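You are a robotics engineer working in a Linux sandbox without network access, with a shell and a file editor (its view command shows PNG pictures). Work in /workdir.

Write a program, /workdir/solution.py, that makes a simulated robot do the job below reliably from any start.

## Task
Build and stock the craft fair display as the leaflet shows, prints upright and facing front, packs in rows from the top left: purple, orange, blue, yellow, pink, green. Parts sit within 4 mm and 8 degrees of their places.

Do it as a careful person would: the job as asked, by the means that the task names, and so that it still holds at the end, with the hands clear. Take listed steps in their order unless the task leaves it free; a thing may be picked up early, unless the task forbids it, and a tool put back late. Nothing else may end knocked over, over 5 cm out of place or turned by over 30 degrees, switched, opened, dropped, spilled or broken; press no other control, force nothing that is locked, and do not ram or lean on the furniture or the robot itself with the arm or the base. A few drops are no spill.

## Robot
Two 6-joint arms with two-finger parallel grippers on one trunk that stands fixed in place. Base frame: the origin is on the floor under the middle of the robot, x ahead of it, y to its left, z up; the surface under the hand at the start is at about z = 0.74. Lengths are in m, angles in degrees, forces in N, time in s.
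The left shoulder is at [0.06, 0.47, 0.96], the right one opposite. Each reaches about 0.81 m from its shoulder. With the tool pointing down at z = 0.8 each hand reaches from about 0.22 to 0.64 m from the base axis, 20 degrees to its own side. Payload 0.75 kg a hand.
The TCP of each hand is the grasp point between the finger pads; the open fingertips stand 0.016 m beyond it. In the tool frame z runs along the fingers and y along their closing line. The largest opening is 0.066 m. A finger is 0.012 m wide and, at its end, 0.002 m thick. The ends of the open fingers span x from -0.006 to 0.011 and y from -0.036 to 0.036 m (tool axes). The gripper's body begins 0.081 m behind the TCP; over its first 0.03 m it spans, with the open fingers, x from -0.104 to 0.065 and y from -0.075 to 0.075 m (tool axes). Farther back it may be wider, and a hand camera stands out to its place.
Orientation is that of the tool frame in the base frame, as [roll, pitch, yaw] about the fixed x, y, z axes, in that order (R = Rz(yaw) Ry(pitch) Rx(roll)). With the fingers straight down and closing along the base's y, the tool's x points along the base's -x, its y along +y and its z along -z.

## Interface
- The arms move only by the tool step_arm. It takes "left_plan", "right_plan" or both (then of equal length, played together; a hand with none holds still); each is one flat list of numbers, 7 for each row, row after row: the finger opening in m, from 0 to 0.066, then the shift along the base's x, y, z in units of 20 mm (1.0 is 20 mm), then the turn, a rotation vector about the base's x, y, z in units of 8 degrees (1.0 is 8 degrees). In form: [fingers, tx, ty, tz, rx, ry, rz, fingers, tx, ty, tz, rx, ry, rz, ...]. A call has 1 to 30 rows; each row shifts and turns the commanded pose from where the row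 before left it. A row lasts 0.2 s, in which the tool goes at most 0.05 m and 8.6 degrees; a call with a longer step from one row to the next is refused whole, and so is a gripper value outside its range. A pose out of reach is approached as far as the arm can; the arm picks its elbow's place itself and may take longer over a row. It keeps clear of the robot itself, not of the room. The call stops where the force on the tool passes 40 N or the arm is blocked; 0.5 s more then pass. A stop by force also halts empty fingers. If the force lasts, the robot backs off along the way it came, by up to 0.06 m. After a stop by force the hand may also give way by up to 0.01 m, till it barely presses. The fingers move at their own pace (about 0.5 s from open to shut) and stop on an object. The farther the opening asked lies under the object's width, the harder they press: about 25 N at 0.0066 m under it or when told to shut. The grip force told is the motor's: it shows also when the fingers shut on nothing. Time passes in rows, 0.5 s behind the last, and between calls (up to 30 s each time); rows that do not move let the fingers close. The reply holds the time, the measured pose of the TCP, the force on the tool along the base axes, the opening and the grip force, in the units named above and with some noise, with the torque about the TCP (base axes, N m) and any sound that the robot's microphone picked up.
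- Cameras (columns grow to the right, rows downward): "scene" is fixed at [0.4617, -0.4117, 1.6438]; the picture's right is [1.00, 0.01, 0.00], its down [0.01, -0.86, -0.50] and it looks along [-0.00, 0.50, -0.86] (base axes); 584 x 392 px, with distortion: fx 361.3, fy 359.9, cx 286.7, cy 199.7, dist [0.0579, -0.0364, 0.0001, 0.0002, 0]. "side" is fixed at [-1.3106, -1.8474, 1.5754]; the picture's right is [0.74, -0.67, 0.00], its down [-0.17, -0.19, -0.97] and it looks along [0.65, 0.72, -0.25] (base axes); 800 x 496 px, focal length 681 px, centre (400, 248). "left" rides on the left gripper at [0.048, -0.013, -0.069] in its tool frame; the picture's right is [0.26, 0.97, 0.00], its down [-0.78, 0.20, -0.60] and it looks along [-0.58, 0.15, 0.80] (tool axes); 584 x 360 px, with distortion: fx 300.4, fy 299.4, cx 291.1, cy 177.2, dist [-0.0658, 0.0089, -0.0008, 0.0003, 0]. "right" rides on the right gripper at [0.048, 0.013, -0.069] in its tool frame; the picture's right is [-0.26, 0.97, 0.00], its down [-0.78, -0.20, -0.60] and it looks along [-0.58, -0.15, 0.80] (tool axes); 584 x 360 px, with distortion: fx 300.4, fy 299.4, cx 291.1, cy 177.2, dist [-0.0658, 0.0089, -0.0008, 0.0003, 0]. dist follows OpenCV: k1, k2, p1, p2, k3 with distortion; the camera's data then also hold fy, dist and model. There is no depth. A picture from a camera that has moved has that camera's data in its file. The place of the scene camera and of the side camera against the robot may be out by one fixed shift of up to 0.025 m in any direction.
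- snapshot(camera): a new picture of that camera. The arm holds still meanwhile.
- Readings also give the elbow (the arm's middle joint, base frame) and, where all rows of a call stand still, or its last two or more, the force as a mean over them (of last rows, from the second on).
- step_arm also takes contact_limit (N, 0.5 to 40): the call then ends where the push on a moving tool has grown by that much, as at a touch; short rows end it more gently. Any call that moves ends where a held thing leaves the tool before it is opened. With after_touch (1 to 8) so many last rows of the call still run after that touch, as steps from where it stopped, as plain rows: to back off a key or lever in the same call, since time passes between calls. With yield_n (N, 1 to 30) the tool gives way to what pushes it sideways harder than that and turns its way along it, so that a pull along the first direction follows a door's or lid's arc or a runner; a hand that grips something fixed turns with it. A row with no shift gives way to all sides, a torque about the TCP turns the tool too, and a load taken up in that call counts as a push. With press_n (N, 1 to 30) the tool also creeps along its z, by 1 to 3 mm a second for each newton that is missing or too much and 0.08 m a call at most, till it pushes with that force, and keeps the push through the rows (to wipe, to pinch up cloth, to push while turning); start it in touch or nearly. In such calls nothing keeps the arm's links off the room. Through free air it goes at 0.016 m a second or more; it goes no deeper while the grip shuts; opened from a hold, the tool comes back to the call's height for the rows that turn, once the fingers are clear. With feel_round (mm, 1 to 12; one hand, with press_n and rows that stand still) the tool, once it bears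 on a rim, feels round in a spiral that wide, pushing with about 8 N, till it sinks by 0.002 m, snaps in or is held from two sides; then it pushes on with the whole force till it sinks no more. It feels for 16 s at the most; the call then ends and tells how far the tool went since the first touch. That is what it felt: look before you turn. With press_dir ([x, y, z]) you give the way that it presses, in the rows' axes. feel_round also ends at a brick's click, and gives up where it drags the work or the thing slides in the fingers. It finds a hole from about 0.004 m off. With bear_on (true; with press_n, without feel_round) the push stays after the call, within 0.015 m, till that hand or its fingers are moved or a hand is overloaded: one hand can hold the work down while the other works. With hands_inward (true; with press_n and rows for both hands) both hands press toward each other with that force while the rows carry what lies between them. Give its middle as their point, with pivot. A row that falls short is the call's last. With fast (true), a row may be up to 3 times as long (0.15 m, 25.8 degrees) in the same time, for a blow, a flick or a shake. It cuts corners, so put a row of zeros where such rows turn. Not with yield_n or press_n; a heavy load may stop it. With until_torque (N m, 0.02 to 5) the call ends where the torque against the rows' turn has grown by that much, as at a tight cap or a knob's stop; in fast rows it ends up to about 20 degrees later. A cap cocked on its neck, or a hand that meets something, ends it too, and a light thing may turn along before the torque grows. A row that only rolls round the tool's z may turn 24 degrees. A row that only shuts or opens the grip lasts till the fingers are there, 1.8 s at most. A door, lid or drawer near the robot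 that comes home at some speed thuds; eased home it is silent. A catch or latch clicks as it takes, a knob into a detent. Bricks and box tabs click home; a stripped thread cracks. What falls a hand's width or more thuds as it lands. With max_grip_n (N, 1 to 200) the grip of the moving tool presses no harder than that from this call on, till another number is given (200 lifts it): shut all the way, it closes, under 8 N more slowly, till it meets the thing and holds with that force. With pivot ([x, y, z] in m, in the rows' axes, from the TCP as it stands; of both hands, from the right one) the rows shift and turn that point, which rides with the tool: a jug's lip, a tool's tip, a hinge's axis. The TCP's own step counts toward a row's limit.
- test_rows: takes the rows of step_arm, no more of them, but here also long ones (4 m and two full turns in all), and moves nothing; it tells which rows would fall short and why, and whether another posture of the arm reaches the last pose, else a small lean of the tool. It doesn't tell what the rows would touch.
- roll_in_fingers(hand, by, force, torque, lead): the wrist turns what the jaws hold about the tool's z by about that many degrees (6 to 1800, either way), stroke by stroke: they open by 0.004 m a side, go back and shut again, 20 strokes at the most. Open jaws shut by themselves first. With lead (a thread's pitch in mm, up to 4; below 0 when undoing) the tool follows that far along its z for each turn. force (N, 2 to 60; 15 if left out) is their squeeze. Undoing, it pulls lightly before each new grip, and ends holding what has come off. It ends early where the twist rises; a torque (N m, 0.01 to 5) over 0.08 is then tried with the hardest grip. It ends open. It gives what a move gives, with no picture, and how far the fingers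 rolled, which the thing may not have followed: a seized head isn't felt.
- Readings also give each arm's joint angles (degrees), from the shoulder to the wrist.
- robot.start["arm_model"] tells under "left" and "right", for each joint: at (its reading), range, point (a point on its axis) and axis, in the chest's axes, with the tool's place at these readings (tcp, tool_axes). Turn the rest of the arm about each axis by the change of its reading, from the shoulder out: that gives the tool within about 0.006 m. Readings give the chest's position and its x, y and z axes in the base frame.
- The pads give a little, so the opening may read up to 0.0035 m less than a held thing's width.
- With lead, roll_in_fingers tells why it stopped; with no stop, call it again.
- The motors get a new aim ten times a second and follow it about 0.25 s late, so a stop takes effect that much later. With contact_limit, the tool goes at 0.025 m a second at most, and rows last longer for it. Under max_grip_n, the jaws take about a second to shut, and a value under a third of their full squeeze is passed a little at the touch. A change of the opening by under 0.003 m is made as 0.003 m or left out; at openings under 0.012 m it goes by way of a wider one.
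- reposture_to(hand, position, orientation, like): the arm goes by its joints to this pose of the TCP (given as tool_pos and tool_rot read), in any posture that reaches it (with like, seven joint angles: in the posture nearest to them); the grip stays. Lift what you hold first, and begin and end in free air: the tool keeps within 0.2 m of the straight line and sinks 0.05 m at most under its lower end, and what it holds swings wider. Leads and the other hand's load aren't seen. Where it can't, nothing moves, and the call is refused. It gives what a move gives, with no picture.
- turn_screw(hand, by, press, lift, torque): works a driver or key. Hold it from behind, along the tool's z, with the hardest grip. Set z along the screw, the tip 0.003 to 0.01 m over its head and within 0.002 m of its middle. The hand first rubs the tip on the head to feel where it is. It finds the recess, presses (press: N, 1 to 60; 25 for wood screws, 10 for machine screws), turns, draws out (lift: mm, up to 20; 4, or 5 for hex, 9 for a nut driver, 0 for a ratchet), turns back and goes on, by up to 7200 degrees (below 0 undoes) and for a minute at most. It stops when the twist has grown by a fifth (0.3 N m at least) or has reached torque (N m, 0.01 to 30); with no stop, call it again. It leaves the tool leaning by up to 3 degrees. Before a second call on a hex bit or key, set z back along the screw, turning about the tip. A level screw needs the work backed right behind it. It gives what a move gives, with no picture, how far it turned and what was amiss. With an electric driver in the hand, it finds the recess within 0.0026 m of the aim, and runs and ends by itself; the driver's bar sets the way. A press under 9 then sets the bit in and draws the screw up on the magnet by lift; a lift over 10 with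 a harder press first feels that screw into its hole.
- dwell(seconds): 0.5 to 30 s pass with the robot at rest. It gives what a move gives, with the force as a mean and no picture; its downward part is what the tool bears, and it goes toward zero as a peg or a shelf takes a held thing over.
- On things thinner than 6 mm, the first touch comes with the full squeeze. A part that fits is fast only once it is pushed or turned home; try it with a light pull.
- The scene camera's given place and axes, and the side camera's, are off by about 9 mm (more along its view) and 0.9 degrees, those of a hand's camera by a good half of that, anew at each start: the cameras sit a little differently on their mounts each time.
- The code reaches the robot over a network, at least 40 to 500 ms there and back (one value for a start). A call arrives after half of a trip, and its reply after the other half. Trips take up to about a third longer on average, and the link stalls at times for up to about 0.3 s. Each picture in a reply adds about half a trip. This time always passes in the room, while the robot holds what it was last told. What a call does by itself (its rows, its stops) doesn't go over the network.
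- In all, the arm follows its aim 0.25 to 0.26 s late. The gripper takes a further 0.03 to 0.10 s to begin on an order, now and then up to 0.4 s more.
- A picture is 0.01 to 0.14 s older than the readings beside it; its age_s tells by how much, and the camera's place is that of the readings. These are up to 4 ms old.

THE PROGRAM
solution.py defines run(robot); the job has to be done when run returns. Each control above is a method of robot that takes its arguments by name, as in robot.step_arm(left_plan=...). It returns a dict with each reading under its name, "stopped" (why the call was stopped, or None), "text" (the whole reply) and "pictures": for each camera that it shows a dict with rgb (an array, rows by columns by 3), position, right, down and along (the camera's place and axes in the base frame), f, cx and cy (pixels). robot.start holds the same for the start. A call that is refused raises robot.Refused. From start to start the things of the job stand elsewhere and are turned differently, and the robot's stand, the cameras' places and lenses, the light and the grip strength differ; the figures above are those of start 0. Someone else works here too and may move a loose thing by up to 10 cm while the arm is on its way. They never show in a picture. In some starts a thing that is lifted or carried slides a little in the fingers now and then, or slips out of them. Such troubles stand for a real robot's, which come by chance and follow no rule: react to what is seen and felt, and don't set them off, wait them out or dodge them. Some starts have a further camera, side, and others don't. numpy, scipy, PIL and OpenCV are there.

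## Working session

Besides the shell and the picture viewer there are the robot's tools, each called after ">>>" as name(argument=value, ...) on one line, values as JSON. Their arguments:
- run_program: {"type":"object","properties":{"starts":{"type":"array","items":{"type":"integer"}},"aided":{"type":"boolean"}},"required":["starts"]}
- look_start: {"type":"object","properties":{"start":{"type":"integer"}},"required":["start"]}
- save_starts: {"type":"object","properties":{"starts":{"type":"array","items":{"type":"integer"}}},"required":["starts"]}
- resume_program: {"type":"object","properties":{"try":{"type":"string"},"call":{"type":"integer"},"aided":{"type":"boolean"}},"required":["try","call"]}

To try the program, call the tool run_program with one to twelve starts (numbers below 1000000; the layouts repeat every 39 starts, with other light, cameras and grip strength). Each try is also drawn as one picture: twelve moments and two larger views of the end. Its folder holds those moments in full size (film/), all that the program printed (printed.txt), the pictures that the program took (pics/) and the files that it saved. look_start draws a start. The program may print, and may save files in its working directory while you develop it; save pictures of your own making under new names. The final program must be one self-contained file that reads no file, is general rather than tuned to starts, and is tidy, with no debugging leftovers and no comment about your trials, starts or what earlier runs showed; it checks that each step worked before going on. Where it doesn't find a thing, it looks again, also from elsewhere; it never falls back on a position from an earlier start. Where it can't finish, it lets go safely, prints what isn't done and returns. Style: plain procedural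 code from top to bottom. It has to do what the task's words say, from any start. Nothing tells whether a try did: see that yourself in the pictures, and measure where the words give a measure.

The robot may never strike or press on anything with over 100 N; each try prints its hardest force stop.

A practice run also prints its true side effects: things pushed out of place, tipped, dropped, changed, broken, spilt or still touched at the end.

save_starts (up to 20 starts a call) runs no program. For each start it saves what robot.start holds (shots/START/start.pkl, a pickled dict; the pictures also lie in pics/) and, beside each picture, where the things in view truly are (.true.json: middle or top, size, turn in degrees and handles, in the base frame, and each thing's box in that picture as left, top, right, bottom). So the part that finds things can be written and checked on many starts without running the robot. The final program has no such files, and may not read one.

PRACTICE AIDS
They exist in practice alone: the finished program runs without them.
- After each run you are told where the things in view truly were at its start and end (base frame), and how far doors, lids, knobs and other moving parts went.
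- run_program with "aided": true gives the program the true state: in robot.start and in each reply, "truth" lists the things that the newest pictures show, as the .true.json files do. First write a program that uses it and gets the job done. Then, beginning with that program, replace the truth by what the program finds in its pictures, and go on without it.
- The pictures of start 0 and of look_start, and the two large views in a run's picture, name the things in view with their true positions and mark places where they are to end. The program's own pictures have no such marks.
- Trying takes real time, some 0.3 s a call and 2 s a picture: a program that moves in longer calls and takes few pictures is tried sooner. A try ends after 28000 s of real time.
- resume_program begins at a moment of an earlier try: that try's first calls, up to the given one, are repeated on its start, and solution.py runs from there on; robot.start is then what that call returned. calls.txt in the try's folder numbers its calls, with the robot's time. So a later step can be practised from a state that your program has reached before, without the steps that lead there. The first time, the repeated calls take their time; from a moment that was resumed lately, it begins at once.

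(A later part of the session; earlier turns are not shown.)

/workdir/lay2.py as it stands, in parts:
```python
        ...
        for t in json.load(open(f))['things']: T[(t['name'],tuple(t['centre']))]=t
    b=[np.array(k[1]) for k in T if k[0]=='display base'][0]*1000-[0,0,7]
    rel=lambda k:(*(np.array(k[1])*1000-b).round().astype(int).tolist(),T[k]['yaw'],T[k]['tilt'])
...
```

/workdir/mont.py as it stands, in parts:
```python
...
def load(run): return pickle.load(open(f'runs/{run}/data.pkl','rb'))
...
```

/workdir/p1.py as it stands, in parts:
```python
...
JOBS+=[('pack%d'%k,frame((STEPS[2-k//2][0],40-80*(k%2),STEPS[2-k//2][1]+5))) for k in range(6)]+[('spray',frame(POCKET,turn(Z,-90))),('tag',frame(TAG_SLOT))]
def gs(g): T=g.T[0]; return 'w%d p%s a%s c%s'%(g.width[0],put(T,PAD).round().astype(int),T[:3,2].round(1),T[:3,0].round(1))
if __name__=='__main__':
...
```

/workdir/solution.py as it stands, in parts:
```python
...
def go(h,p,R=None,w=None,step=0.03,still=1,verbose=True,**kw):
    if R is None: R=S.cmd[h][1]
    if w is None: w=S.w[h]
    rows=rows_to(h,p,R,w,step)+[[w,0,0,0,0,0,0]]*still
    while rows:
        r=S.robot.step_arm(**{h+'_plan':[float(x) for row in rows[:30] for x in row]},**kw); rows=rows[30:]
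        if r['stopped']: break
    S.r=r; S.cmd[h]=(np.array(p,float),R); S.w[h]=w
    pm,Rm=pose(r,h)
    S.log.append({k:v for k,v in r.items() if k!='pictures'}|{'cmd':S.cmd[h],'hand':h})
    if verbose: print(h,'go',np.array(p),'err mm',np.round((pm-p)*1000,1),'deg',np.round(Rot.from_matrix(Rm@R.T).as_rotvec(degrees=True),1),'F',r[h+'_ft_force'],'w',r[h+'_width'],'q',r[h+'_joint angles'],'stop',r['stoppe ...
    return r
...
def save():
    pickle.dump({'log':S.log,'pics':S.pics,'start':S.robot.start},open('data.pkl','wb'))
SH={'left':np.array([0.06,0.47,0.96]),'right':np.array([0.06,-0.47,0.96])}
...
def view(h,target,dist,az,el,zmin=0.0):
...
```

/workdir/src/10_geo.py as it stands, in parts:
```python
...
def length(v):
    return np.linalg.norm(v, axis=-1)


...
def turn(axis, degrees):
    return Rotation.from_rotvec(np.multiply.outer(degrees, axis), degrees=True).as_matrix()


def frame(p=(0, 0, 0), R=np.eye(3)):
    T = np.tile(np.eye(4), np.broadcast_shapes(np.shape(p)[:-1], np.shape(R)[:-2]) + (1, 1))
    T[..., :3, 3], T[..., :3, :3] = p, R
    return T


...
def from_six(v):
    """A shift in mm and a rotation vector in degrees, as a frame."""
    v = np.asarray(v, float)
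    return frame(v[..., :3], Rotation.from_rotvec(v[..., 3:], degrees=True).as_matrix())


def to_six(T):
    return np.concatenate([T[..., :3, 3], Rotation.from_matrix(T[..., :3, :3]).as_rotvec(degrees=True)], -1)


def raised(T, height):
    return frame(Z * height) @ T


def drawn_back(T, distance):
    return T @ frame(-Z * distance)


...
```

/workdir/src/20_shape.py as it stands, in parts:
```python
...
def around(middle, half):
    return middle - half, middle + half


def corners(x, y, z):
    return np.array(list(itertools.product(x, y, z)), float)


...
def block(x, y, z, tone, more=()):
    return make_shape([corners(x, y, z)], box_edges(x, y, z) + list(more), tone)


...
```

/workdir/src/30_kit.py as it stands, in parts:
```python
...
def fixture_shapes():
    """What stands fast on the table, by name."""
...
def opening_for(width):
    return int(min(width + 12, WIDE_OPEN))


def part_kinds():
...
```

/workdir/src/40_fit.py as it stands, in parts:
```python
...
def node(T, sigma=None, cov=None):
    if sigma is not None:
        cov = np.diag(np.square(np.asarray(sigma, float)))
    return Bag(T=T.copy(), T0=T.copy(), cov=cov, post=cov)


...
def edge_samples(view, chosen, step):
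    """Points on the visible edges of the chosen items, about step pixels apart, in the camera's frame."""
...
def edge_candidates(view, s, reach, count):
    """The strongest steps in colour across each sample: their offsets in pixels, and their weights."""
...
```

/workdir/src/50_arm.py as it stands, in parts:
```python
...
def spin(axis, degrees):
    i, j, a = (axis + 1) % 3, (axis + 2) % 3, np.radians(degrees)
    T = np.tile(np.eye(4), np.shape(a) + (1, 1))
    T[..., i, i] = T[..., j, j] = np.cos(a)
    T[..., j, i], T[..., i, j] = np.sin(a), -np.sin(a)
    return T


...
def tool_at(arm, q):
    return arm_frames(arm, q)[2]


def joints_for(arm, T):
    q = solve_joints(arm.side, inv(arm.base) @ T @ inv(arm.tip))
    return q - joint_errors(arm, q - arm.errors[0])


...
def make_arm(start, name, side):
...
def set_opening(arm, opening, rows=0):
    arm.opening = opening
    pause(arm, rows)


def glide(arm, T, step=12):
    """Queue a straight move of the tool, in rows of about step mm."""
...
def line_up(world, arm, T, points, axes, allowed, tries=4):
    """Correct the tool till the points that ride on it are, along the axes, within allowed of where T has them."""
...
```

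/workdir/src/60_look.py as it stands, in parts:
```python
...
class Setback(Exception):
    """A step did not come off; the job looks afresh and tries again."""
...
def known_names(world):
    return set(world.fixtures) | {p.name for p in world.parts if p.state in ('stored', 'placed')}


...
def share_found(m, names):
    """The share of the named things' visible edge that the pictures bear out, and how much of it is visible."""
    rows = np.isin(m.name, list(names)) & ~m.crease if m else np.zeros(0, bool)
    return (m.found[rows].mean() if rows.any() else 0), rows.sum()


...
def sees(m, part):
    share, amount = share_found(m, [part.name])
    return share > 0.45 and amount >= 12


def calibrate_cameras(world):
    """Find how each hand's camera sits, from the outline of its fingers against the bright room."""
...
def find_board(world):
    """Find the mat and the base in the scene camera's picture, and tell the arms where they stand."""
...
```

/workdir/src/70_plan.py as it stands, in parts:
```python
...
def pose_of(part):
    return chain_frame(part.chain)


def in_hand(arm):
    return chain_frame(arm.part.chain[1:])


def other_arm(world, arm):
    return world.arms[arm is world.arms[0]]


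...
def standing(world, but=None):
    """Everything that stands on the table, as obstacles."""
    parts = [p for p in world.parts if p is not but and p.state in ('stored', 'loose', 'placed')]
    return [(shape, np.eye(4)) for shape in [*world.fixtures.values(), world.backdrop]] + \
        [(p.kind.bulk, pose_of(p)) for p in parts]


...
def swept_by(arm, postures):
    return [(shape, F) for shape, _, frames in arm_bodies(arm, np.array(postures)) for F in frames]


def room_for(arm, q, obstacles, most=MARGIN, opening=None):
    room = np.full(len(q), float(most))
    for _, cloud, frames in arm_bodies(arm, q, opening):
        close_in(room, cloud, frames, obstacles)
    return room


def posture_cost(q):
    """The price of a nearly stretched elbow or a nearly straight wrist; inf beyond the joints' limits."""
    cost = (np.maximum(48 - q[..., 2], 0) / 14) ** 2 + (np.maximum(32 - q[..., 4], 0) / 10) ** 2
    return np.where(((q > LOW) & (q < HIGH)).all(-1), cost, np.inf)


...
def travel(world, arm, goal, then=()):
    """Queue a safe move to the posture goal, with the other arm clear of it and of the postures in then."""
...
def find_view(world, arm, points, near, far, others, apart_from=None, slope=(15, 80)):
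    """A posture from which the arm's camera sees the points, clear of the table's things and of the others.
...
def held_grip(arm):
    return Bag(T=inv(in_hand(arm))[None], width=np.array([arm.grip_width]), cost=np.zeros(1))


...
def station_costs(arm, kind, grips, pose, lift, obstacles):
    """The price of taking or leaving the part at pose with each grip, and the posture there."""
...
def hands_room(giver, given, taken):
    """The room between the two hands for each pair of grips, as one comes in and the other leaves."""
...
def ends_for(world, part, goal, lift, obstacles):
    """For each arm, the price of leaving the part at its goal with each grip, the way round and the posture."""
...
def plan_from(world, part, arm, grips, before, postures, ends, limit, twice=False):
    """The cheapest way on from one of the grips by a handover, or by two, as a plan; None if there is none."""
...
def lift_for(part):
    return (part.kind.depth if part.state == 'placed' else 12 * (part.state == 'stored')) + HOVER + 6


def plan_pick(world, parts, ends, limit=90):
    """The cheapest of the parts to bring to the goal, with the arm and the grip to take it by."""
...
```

View /workdir/v/m.png

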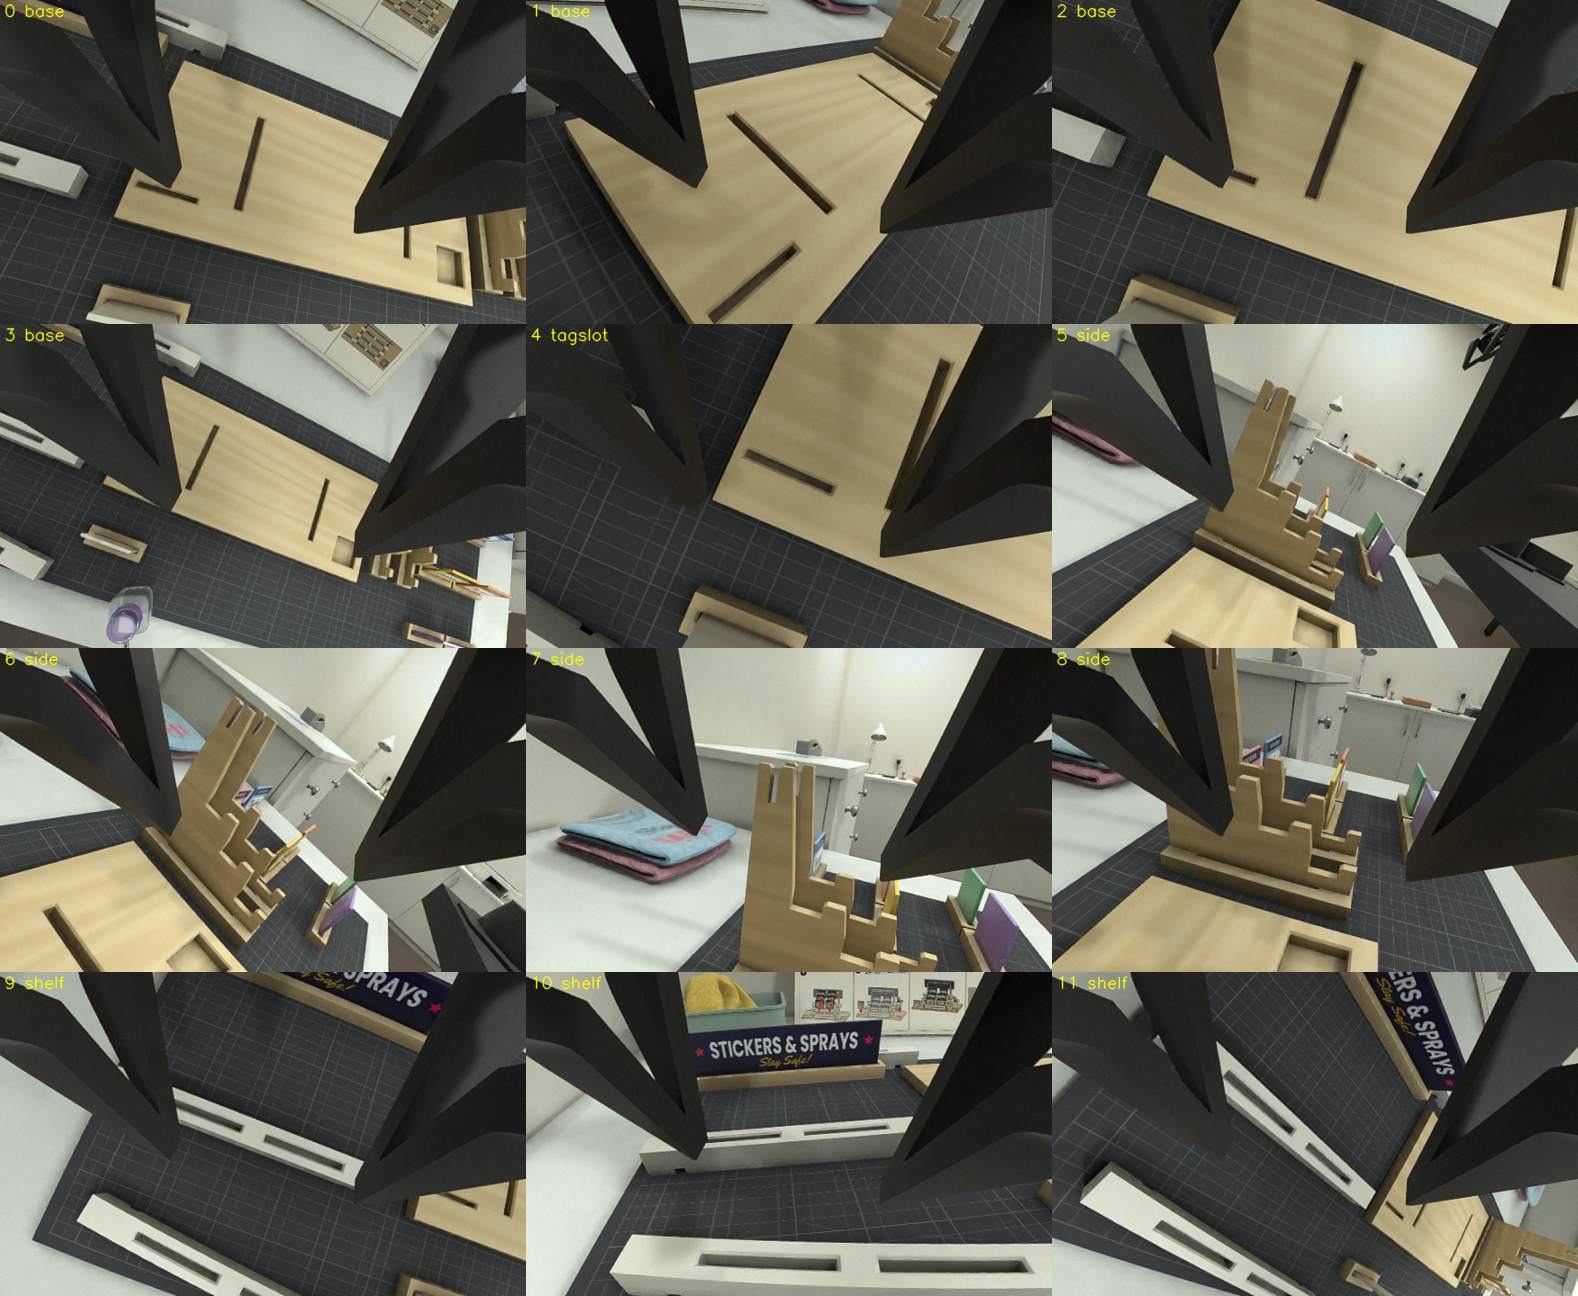

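```bash
cd /workdir && cat > src/80_skill.py <<'EOF'


# ---------------------------------------------------------------- handling

def move(world, touching=()):
    """Play the queued rows. A stop or a lost part is a setback."""
    stopped = play(world, touching)
    for arm in world.arms:
        if arm.part and arm.width < 0.5 * arm.held_width:
            part = let_go(arm, 'missing')
            raise Setback(f'the {part.name} has slipped out')
    if stopped:
        raise Setback(f'stopped: {stopped}')


def take_hold(arm, part, grip):
    """Note that the part rides on the arm now; the pads have centred it and set it square to them."""
    nominal = inv(grip.T[0] @ frame(PAD))
    slip = to_six(inv(arm.node.T @ frame(PAD)) @ pose_of(part) @ inv(nominal)) * [1, 0, 1, 0, 1, 0]
    part.node, part.state = node(from_six(slip)), 'held'
    part.chain = [arm.node, node(frame(PAD)), part.node, node(nominal)]
    arm.part, arm.grip_width, arm.held_width = part, grip.width[0], arm.width


def let_go(arm, state):
    part, arm.part = arm.part, None
    set_down(part, pose_of(part), state)
    return part


def stand_off(world, arm, T, width, obstacles):
    """A posture behind the grip T from which the camera sees the part, and the opening to go there with."""
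    for back, opening in [(BACK + 15, WIDE_OPEN), (BACK + 40, WIDE_OPEN), (BACK + 15, opening_for(width))]:
        q = joints_for(arm, drawn_back(T, back))
        if np.isfinite(posture_cost(q)) and room_for(arm, q[None], obstacles, 15, opening)[0] >= 15:
            return q, opening
    return joints_for(arm, drawn_back(T, BACK)), opening_for(width)


def close_on(world, arm, part, grip):
    """Put the open fingers round the part and shut them. Tells whether they have stopped on it."""
    T, width = pose_of(part) @ grip.T[0], grip.width[0]
    tips = corners((-5, 10), (0,), (-5, 16))
    set_opening(arm, opening_for(width), 1)
    glide(arm, drawn_back(T, 27))
    move(world)
    line_up(world, arm, drawn_back(T, 27), tips, T[:3, :3], [3, min(2.5, (arm.opening - width) / 4), 6], 3)
    glide(arm, T, 8)
    move(world)
    line_up(world, arm, T, tips, T[:3, :3], [2, 1.2, 2], 2)
    set_opening(arm, 0, 2)
    move(world, [arm])
    return -4 < arm.width - width < 3 and arm.width > 0.8


def back_off(world, arm, width):
    set_opening(arm, opening_for(width), 2)
    move(world, [arm])
    glide(arm, drawn_back(arm.node.T, BACK), 10)


def pick_up(world, plan):
    arm, part, grip = plan.arm, plan.part, plan.grip
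    T, lift = pose_of(part) @ grip.T[0], lift_for(part)
    q, arm.opening = stand_off(world, arm, T, grip.width[0], standing(world))
    travel(world, arm, q, [joints_for(arm, T)])
    move(world)
    if not sees(look(world, [arm], [part]), part):
        part.state = 'missing'
        raise Setback(f'the {part.name} is not where it was')
    if not close_on(world, arm, part, grip):
        back_off(world, arm, grip.width[0])
        move(world)
        raise Setback(f'the grip on the {part.name} has missed')
    take_hold(arm, part, grip)
    glide(arm, raised(arm.node.T, lift), 8)
    move(world)


def hand_over(world, plan):
    giver, taker, part, grip = plan.arm, other_arm(world, plan.arm), plan.part, plan.taken
    T, meeting = plan.meeting @ grip.T[0], joints_for(giver, plan.meeting @ inv(in_hand(giver)))
    q, taker.opening = stand_off(world, taker, T, grip.width[0], standing(world) + swept_by(giver, [meeting]))
    travel(world, giver, meeting, [meeting])
    travel(world, taker, q)
    move(world)
    if not sees(look(world, [taker, giver], [part]), part):
        raise Setback(f'the {part.name} is not seen in the hand')
    if hands_room(giver, held_grip(giver), grip)[0] < 2:
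        raise Setback(f'the {part.name} has slid too far to be handed over')
    if not close_on(world, taker, part, grip):
        back_off(world, taker, grip.width[0])
        move(world)
        raise Setback(f'the other hand has missed the {part.name}')
    let_go(giver, 'held')
    take_hold(taker, part, grip)
    back_off(world, giver, giver.grip_width)
    move(world)


def aim_of(job):
    """The job's goal, shifted as far as what it rests on stands off its own place."""
    shifts = [np.zeros(3)] * (not job.rests_on)
    for under in job.rests_on:
        point, half = job.goal[:3, 3].copy(), under.part.kind.shape.half[1]
        point[1] = np.clip(point[1], *around(under.goal[1, 3], half))
        shifts.append(put(pose_of(under.part) @ inv(under.goal), point) - point)
    return frame(np.mean(shifts, 0) * [1, 1, 0]) @ job.goal


def way_round(part, goal):
    """Of the part's equal ways round, the pose that is nearest to the goal."""
    return min((pose_of(part) @ spin(2, t) for t in part.kind.turns), key=lambda T: gap(T, goal)[1])


def off_place(part, goal):
    """How far the part's seat and middle are from where the goal has them, and how far it is turned."""
    points, T = np.vstack([part.kind.seat, part.kind.shape.centre]), way_round(part, goal)
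    return length(put(T, points) - put(goal, points)).max(), gap(T, goal)[1]


def go_and_watch(world, watcher, points, others, apart_from=None):
    """Queue a move of an empty hand to where its camera sees the points."""
    for near, far in [(130, 230), (230, 380)]:
        q = find_view(world, watcher, points, near, far, others, apart_from)
        if q is not None:
            watcher.opening = WIDE_OPEN
            return travel(world, watcher, q)
    raise Setback('no place to look from')


def put_in(world, arm, job, way):
    part, kind, watcher = arm.part, arm.part.kind, other_arm(world, arm)
    supports = [under.part for under in job.rests_on]

    def tool_for(height):
        return raised(aim_of(job), height) @ spin(2, way) @ inv(in_hand(arm))

    def observe():
        if not sees(look(world, [watcher, arm], [part] + supports), part):
            raise Setback(f'the {part.name} is not seen in the hand')

    stops = [joints_for(arm, T) for T in (tool_for(kind.depth + HOVER), tool_for(0), drawn_back(tool_for(0), BACK))]
    travel(world, arm, stops[0], stops)
    points = put(raised(job.goal, kind.depth + 4), np.vstack([kind.seat, kind.shape.centre]))
    go_and_watch(world, watcher, points, swept_by(arm, stops))
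    move(world)
    for attempt in range(4):
        observe()
        seat = put(in_hand(arm), kind.seat)
        glide(arm, tool_for(kind.depth + 5), 6)
        move(world)
        line_up(world, arm, tool_for(kind.depth + 5), seat, np.eye(3), [0.8, 0.8, 3])
        glide(arm, tool_for(-2), 4)
        move(world, [arm])
        observe()
        if off_place(part, aim_of(job))[0] < 2.5:
            break
        glide(arm, raised(arm.node.T, kind.depth + 12 - (pose_of(part) - job.goal)[2, 3]), 8)
        move(world)
    else:
        raise Setback(f'the {part.name} does not go in')
    let_go(arm, 'placed')
    set_down(part, way_round(part, job.goal), 'placed')
    back_off(world, arm, arm.grip_width)
    move(world)
    m = look(world, [watcher, arm], [part] + supports)
    far, angle = off_place(part, job.goal)
    if not sees(m, part) or far > 3.2 or angle > 6:
        raise Setback(f'the {part.name} does not sit right')
    job.part, part.job = part, job
EOF
cat > src/90_run.py <<'EOF'


# ---------------------------------------------------------------- the job

def make_part(world, kind, name, pose=None):
    part = Bag(kind=world.kinds[kind], sort=kind, name=name, state='missing', node=node(np.eye(4)), job=None, colour=None)
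    part.chain = [part.node]
    if pose is not None:
        set_down(part, pose, 'stored')
    return part


def set_down(part, pose, state):
    part.node, part.state = node(pose), state
    part.chain = [part.node]


def make_world(robot):
    world = Bag(robot=robot, fixtures=fixture_shapes(), kinds=part_kinds(), effort=0, scene_camera=None,
                backdrop=block((245, 300), (-600, 600), (0, 400), LIGHT),
                arms=[make_arm(robot.start, 'left', -1), make_arm(robot.start, 'right', 1)])
    world.parts = [make_part(world, 'side', f'side {k + 1}', frame(p)) for k, p in enumerate(RACKS)]
    world.parts += [make_part(world, 'pack', f'pack {k + 1}', frame(p)) for k, p in enumerate(PACK_HOLDERS)]
    world.parts += [make_part(world, 'shelf', f'shelf {k + 1}') for k in range(3)]
    world.parts += [make_part(world, 'sign', 'sign', frame(SIGN_HOLDER)), make_part(world, 'spray', 'spray'),
                    make_part(world, 'tag', 'tag', frame(TAG_HOLDER))]
    return world


def make_jobs():
    """The leaflet's steps, in its order."""
    def job(name, sort, goal, rests_on=(), colour=None):
        return Bag(name=name, sort=sort, goal=goal, rests_on=list(rests_on), colour=colour, part=None)

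    sides = [job(f'{name} side', 'side', frame((0, y, 3))) for name, y in zip(('left', 'right'), SIDE_SLOTS)]
    shelves = [job(f'{name} shelf', 'shelf', frame((x, 0, z - NOTCH_DEPTH)), sides)
               for name, (x, z) in zip(('bottom', 'middle', 'top'), STEPS)]
    packs = []
    for k, colour in enumerate(PACK_HUES):
        shelf = shelves[2 - k // 2]
        slot = shelf.goal @ frame((0, 40 - 80 * (k % 2), SHELF_HEIGHT - PACK_DEPTH))
        packs.append(job(f'{colour} pack', 'pack', slot, [shelf], colour))
    return [*sides, *shelves, job('sign', 'sign', frame(SIGN_SLOT), sides), *packs,
            job('tester spray', 'spray', frame(POCKET, turn(Z, -90))), job('price tag', 'tag', frame(TAG_SLOT))]


def plan_held(world, arm, job, ends):
    """How the held part gets to its goal: straight from this hand, with its way round, or by a handover."""
    part, grip = arm.part, held_grip(arm)
    costs = [station_costs(arm, part.kind, grip, job.goal @ spin(2, t), part.kind.depth + HOVER, standing(world))[0][0]
             for t in part.kind.turns]
    limit = min(min(costs), 90)
    plan = Bag(taken=None, way=part.kind.turns[np.argmin(costs)]) if min(costs) < 90 else None
    for twice in (False, True):
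        if limit > ends[arm.name].cost.min() + 3 * HANDOVER_COST * (1 + twice) or plan is None:
            found = plan_from(world, part, arm, grip, np.zeros(1), arm.q[None], ends, limit, twice)
            if found:
                plan, limit = found, found.cost
    if plan is None:
        raise Setback(f'no way to bring the {part.name} to its place')
    return plan


def do_job(world, job):
    parts = [p for p in world.parts if p.sort == job.sort and p.colour == job.colour and not p.job and p.state != 'missing']
    if not parts:
        raise Setback(f'the {job.name} is not found')
    ends = ends_for(world, parts[0], job.goal, parts[0].kind.depth + HOVER, standing(world, parts[0] if len(parts) == 1 else None))
    if not any(arm.part for arm in world.arms):
        plan = plan_pick(world, parts, ends)
        if plan is None:
            raise Setback(f'no way to take the {job.name}')
        pick_up(world, plan)
        if plan.taken:
            hand_over(world, plan)
    for _ in range(4):
        arm = next(arm for arm in world.arms if arm.part)
        plan = plan_held(world, arm, job, ends)
        if not plan.taken:
            return put_in(world, arm, job, plan.way)
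        hand_over(world, plan)
    raise Setback(f'no grip on the {job.name} that reaches its place')


def get_bearings(world):
    calibrate_cameras(world)
    find_board(world)
    views = []
    for middle in ((0, 60, 0), (-30, 300, 0), (-60, 150, 0)):
        for arm in world.arms:
            points = corners((-110, 110), (-110, 110), (0,)) + np.array(middle) * [1, -arm.side, 1]
            other = other_arm(world, arm)
            arm.opening = WIDE_OPEN
            q = find_view(world, arm, points, 340, 420, swept_by(other, other.plan[-1:]), slope=(50, 88))
            if q is not None:
                travel(world, arm, q)
        move(world)
        for arm in world.arms:
            m = look(world, [arm], tries=300)
            views += m.views if m else []
    return views


def run(robot):
    world, jobs = make_world(robot), make_jobs()
    views = get_bearings(world)
    find_parts(world, views)
    for job in jobs:
        for attempt in range(3):
            world.effort = attempt
            try:
                do_job(world, job)
                break
            except Setback as setback:
                print(f'{job.name}: {setback}')
                for arm in world.arms:
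                    arm.rows, arm.plan = [], [arm.q]
        else:
            break
    for arm in world.arms:
        travel(world, arm, PARKED)
    play(world)
EOF
cat > tail.py <<'EOF'


# ================================================================ DEV TAIL
import pickle, time, os, traceback
np.set_printoptions(precision=2, suppress=True, linewidth=200)
DEV = Bag(f=None, clock=0, n=0, pics=[], calls=[], world=None, truth=None, t0=time.time(), looks=[], depth=0)
def log(*a):
    print('%6.1f' % DEV.clock, *a, file=DEV.f, flush=True)
class Spy:
    def __init__(s, r): s.r, s.start, s.Refused = r, r.start, r.Refused
    def __getattr__(s, name):
        def call(**kw):
            t = time.time(); rep = getattr(s.r, name)(**kw); DEV.n += 1
            DEV.clock = rep.get('clock', DEV.clock); DEV.last = rep
            if 'truth' in rep: DEV.truth = rep['truth']
            DEV.calls.append((name, kw, {k: v for k, v in rep.items() if k != 'pictures'}, time.time() - t))
            if rep.get('stopped'): log('  STOPPED', rep['stopped'], rep['text'][:300])
            for line in rep['text'].split('\n'):
                if 'sound' in line or 'heard' in line: log('  SOUND', line[:200])
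            return rep
        return call
def draw(view, scale=1.5):
    im = cv2.resize(np.clip(view.rgb, 0, 255).astype(np.uint8), None, fx=scale, fy=scale, interpolation=cv2.INTER_CUBIC)
    s = edge_samples(view, [k for k, it in enumerate(view.items) if len(it.shape.p)], 4)
    if len(s.p):
        wh, we = edge_candidates(view, s, 3, 2); ok = (we * np.exp(-.5 * (wh / .5) ** 2)).sum(1) > .1
        for p, o in zip(s.pixel, ok):
            x, y = ((p + .5) * scale - .5); cv2.circle(im, (int(x * 16), int(y * 16)), 14, (0, 255, 0) if o else (255, 0, 0), -1, cv2.LINE_AA, 4)
    return np.ascontiguousarray(im[::-1, ::-1])
def snapshot_state(world):
    return dict(arms=[{k: (v if k not in ('part',) else (v and v.name)) for k, v in vars(a).items() if k not in ('rows',)} for a in world.arms],
                parts=[dict(name=p.name, sort=p.sort, state=p.state, colour=p.colour, chain=p.chain, node=p.node) for p in world.parts])
_hand_view = hand_view
def hand_view(world, arm):
    v = _hand_view(world, arm); DEV.pics.append((DEV.n, arm.name, v.rgb.astype(np.uint8), v.lens, arm.q.copy(), arm.width)); return v
_look = look
def look(world, arms, parts=(), tries=30, **kw):
    before = pickle.dumps(snapshot_state(world)); old = [pose_of(p) for p in parts]; tools = [a.node.T for a in arms]; t = time.process_time()
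    m = _look(world, arms, parts, tries, **kw); t = time.process_time() - t
    DEV.looks.append(dict(n=DEV.n, arms=[a.name for a in arms], parts=[p.name for p in parts], before=before, after=pickle.dumps(snapshot_state(world)), pics=list(range(len(DEV.pics) - len(arms), len(DEV.pics))), truth=DEV.truth))
    out = ['  look#%d n%d' % (len(DEV.looks) - 1, DEV.n), '%.1fs' % t, 'known %.2f/%d' % share_found(m, known_names(world) - {p.name for p in parts})]
    for a, T in zip(arms, tools): out += [a.name[0], to_six(inv(T) @ a.node.T).round(1)]
    log(*out)
    for p, T in zip(parts, old):
        log('      ', p.name, p.state, '%.2f/%d' % share_found(m, [p.name]), 'at', to_six(pose_of(p)).round(1), 'moved', to_six(inv(T) @ pose_of(p)).round(1), 'sd', np.sqrt(np.diag(p.node.post)).round(1), *(['slip', to_six(p.node.T).round(1)] if p.state == 'held' else []))
    return m
_play = play
def play(world, touching=()):
    want = {a.name: (a.plan[-1], len(a.rows)) for a in world.arms if a.rows}
    r = _play(world, touching)
    for a in world.arms:
        if a.name in want:
            q, n = want[a.name]; T = tool_at(a, q)
            log('    play n%d' % DEV.n, a.name[0], n, 'at', a.node.T[:3, 3].round(1), 'miss', (a.node.T - T)[:3, 3].round(1), 'dq', (a.q - q).round(2), 'w %.1f' % a.width, 'F', np.array(DEV.last[a.name + '_ft_force']))
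    return r
def gs(g): T = g.T[0]; return 'w%d p%s a%s c%s' % (g.width[0], put(T, PAD).round().astype(int), T[:3, 2].round(2), T[:3, 0].round(2))
def traced(name, describe):
    f = globals()[name]
    def g(*a, **kw):
        log(name.upper(), describe(*a, **kw), 'real %.0f' % (time.time() - DEV.t0))
        try: return f(*a, **kw)
        except Setback as e: log('SETBACK in', name, e); raise
    globals()[name] = g
traced('do_job', lambda w, j: j.name)
traced('pick_up', lambda w, p: '%s %s cost %.1f %s' % (p.part.name, p.arm.name, p.cost, gs(p.grip)))
traced('hand_over', lambda w, p: '%s at %s' % (gs(p.taken), to_six(p.meeting).round()))
traced('put_in', lambda w, a, j, way: '%s %s' % (a.name, gs(held_grip(a))))
if 'find_parts' not in globals():
    def find_parts(world, views):
        things = DEV.truth0; base = np.array(next(t for t in things if t['name'] == 'display base')['centre']) * 1000 - [0, 0, 7]
        shelves = [p for p in world.parts if p.sort == 'shelf']
        for t in things:
            c = np.array(t['centre']) * 1000 - base
            if 'shelf' in t['name']: set_down(shelves.pop(), frame(c, turn(Z, t['yaw'] + 90)) @ frame(-11 * Z), 'loose')
            if 'spray' in t['name']: set_down(next(p for p in world.parts if p.sort == 'spray'), frame(c, turn(Z, t['yaw'])) @ frame((-7.5, 0, -51)), 'loose')
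        for p, c in zip([p for p in world.parts if p.sort == 'pack'], 'purple green yellow orange pink blue'.split()): p.colour = c
_make_world = make_world
def make_world(robot):
    DEV.world = _make_world(robot); return DEV.world
_make_jobs = make_jobs
def make_jobs():
    DEV.jobs = _make_jobs()[:JOB_LIMIT]; return DEV.jobs
_run = run
def run(robot):
    DEV.f = open('log.txt', 'w'); DEV.truth0 = DEV.truth = robot.start.get('truth'); DEV.t0 = time.time()
    try: _run(Spy(robot))
    except Exception: print(traceback.format_exc()[-1200:]); log(traceback.format_exc())
    for a in DEV.world.arms: log(a.name, 'errors', a.errors.ravel(), 'tip', to_six(a.tip), 'mount', to_six(inv(a.mount.T0) @ a.mount.T), 'board', to_six(a.shoulder @ inv(a.base)))
    pics = [(n, name, cv2.imencode('.png', rgb)[1], lens, q, w) for n, name, rgb, lens, q, w in DEV.pics]
    pickle.dump(dict(pics=pics, calls=DEV.calls, looks=DEV.looks, truth0=DEV.truth0), open('data.pkl', 'wb'))
    print('sim %.0f s, real %.0f s, cpu %.0f s, from %s, calls %d, done %d' % (DEV.clock, time.time() - DEV.t0, time.process_time(), time.strftime('%H:%M:%S', time.gmtime(DEV.t0)), DEV.n, sum(bool(j.part) for j in DEV.jobs)))
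EOF
cat > build.py <<'EOF'
import sys,glob
s=''.join(open(f).read() for f in sorted(glob.glob('/workdir/src/*.py')))
if len(sys.argv)>1:
    s+=open('/workdir/tail.py').read()+'JOB_LIMIT = 99\n'+'\n'.join(sys.argv[2:])+'\n'
open('/workdir/solution.py','w').write(s); compile(s,'solution.py','exec'); print(len(s.split('\n')),'lines')
EOF
python build.py dev 'JOB_LIMIT=2'; python -c "
import pickle
st=pickle.load(open('shots/0/start.pkl','rb')); print(st.keys()); print(st['text'][:1500])
d=pickle.load(open('runs/006_start0/data.pkl','rb')); print(d['log'][3]['text'])"
```

```text
1720 lines
dict_keys(['stopped', 'text', 'clock', 'left_tool_pos', 'left_tool_rot', 'left_ft_force', 'left_moment', 'left_width', 'left_grasp_force', 'left_joint angles', 'left_elbow', 'right_tool_pos', 'right_tool_rot', 'right_ft_force', 'right_moment', 'right_width', 'right_grasp_force', 'right_joint angles', 'right_elbow', 'chest position', 'chest axes', 'pictures', 'arm_model'])
clock: 0.0
left_tool_pos: [0.3762, 0.1807, 0.996]
left_tool_rot: [179.4, -0.6, 179.8]
left_ft_force: [0.0, 0.2, -0.2]
left_moment: [0.03, 0.07, -0.02]
left_width: 0.0661
left_grasp_force: 0.0
left_joint angles: [42.5, 14.8, 0.0, 82.7, 0.0, 83.4, 42.2]
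left_elbow: [0.1589, 0.379, 1.235]
right_tool_pos: [0.3328, -0.1159, 1.0177]
right_tool_rot: [-179.3, -0.5, -179.8]
right_ft_force: [0.7, 0.1, 0.1]
right_moment: [-0.04, -0.01, -0.01]
right_width: 0.0661
right_grasp_force: 0.2
right_joint angles: [52.4, 18.1, 0.0, 73.6, 0.0, 89.1, 52.1]
right_elbow: [0.152, -0.351, 1.2269]
chest position: [-0.0001, -0.0002, 0.9599]
chest axes: [[1.0, 0.0, 0.0], [0.0, 1.0, 0.0], [0.0, 0.0, 1.0]]
clock: 11.2
left_tool_pos: [0.4333, 0.2092, 1.0428]
left_tool_rot: [-154.2, 7.5, 174.8]
left_ft_force: [1.7, -0.4, -2.9]
left_moment: [0.05, -0.07, 0.05]
left_width: 0.0661
left_grasp_force: 0.0
left_joint angles: [25.6, 7.5, 0.0, 87.9, 23.1, 69.8, 13.4]
left_elbow: [0.1491, 0.4272, 1.25]
right_tool_pos: [0.3138, -0.4691, 1.1691]
right_tool_rot: [179.1, 19.9, 179.9]
right_ft_force: [2.5, 0.0, 1.5]
right_moment: [-0.03, 0.05, -0.02]
right_width: 0.0661
right_grasp_force: 0.0
right_joint angles: [-0.7, -29.2, 0.0, 98.5, 1.1, 90.9, -0.6]
right_elbow: [-0.0349, -0.469, 1.251]
left joints allow a turn about the tool's z of: [180.0, -160.0]
chest position: [-0.0001, -0.0002, 0.9599]
chest axes: [[1.0, 0.0, 0.0], [0.0, 1.0, 0.0], [0.0, 0.0, 1.0]]
```

>>> run_program(starts=[0,1], aided=true)

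```text
start 0: the program ran to its end; ended at 124 s after 109 calls; force stops 0; side effects: none; picture: runs/010_start0/film.png
truly, at the start (base frame, m): stepped side middle [0.511, -0.099, 0.831], turned -90.0 degrees; stepped side middle [0.511, -0.147, 0.831], turned -90.0 degrees; slotted shelf middle [0.332, 0.396, 0.759], turned -97.0 degrees; slotted shelf middle [0.435, 0.418, 0.759], turned -90.0 degrees; slotted shelf middle [0.607, 0.356, 0.759], turned 90.0 degrees; navy sign middle [0.58, 0.416, 0.782], turned -90.0 degrees; pink sticker pack middle [0.57, -0.209, 0.781], turned -90.0 degrees; green sticker pack middle [0.38, -0.287, 0.781], turned -90.0 degrees; blue sticker pack middle [0.57, -0.287, 0.781], turned -90.0 degrees; yellow sticker pack middle [0.475, -0.209, 0.781], turned -90.0 degrees; purple sticker pack middle [0.38, -0.209, 0.781], turned -90.0 degrees; orange sticker pack middle [0.475, -0.287, 0.781], turned -90.0 degrees; price tag middle [0.365, 0.236, 0.78], turned -90.0 degrees; purple tester spray middle [0.307, 0.189, 0.799], turned -157.0 degrees; display base middle [0.495, 0.106, 0.755], turned -90.0 degrees; display board middle [0.465, 0.106, 0.752], turned -90.0 degrees
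truly, at the end (base frame, m): stepped side middle [0.496, 0.191, 0.831], turned -90.0 degrees; stepped side middle [0.495, 0.021, 0.831], turned -90.0 degrees; slotted shelf middle [0.332, 0.396, 0.759], turned -97.0 degrees; slotted shelf middle [0.435, 0.418, 0.759], turned -90.0 degrees; slotted shelf middle [0.607, 0.356, 0.759], turned 90.0 degrees; navy sign middle [0.58, 0.416, 0.782], turned -90.0 degrees; pink sticker pack middle [0.57, -0.209, 0.781], turned -90.0 degrees; green sticker pack middle [0.38, -0.287, 0.781], turned -90.0 degrees; blue sticker pack middle [0.57, -0.287, 0.781], turned -90.0 degrees; yellow sticker pack middle [0.475, -0.209, 0.781], turned -90.0 degrees; purple sticker pack middle [0.38, -0.209, 0.781], turned -90.0 degrees; orange sticker pack middle [0.475, -0.287, 0.781], turned -90.0 degrees; price tag middle [0.365, 0.236, 0.78], turned -90.0 degrees; purple tester spray middle [0.307, 0.189, 0.799], turned -157.0 degrees
right side: the side 2 does not go in
sim 124 s, real 194 s, cpu 8 s, from 22:46:19, calls 109, done 2

start 1: the program ran to its end; ended at 69 s after 49 calls; force stops 0; side effects: none; picture: runs/010_start1/film.png
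truly, at the start (base frame, m): stepped side middle [0.511, -0.149, 0.831], turned -90.0 degrees; stepped side middle [0.511, -0.197, 0.831], turned -90.0 degrees; slotted shelf middle [0.38, 0.37, 0.759], turned -88.0 degrees; slotted shelf middle [0.435, 0.368, 0.759], turned -90.0 degrees; slotted shelf middle [0.49, 0.366, 0.759], turned -92.0 degrees; navy sign middle [0.58, 0.366, 0.782], turned -90.0 degrees; pink sticker pack middle [0.57, -0.259, 0.781], turned -90.0 degrees; green sticker pack middle [0.38, -0.337, 0.781], turned -90.0 degrees; blue sticker pack middle [0.57, -0.337, 0.781], turned -90.0 degrees; yellow sticker pack middle [0.475, -0.259, 0.781], turned -90.0 degrees; purple sticker pack middle [0.38, -0.259, 0.781], turned -90.0 degrees; orange sticker pack middle [0.475, -0.337, 0.781], turned -90.0 degrees; price tag middle [0.365, 0.186, 0.78], turned -90.0 degrees; purple tester spray middle [0.344, -0.214, 0.799], turned 93.0 degrees; display base middle [0.495, 0.056, 0.755], turned -90.0 degrees; display board middle [0.465, 0.056, 0.752], turned -90.0 degrees
truly, at the end (base frame, m): stepped side middle [0.496, 0.147, 0.832], turned -90.0 degrees; stepped side middle [0.511, -0.197, 0.831], turned -90.0 degrees; slotted shelf middle [0.38, 0.37, 0.759], turned -88.0 degrees; slotted shelf middle [0.435, 0.368, 0.759], turned -90.0 degrees; slotted shelf middle [0.49, 0.366, 0.759], turned -92.0 degrees; navy sign middle [0.58, 0.366, 0.782], turned -90.0 degrees; pink sticker pack middle [0.57, -0.259, 0.781], turned -90.0 degrees; green sticker pack middle [0.38, -0.337, 0.781], turned -90.0 degrees; blue sticker pack middle [0.57, -0.337, 0.781], turned -90.0 degrees; yellow sticker pack middle [0.475, -0.259, 0.781],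 turned -90.0 degrees; purple sticker pack middle [0.38, -0.259, 0.781], turned -90.0 degrees; orange sticker pack middle [0.475, -0.337, 0.781], turned -90.0 degrees; price tag middle [0.365, 0.186, 0.78], turned -90.0 degrees; purple tester spray middle [0.344, -0.214, 0.799], turned 93.0 degrees; display base middle [0.495, 0.056, 0.755], turned -90.0 degrees; display board middle [0.465, 0.056, 0.752], turned -90.0 degrees
right side: the side 2 is not where it was
right side: the right side is not found
right side: the right side is not found
sim 69 s, real 109 s, cpu 6 s, from 22:46:19, calls 49, done 1
```

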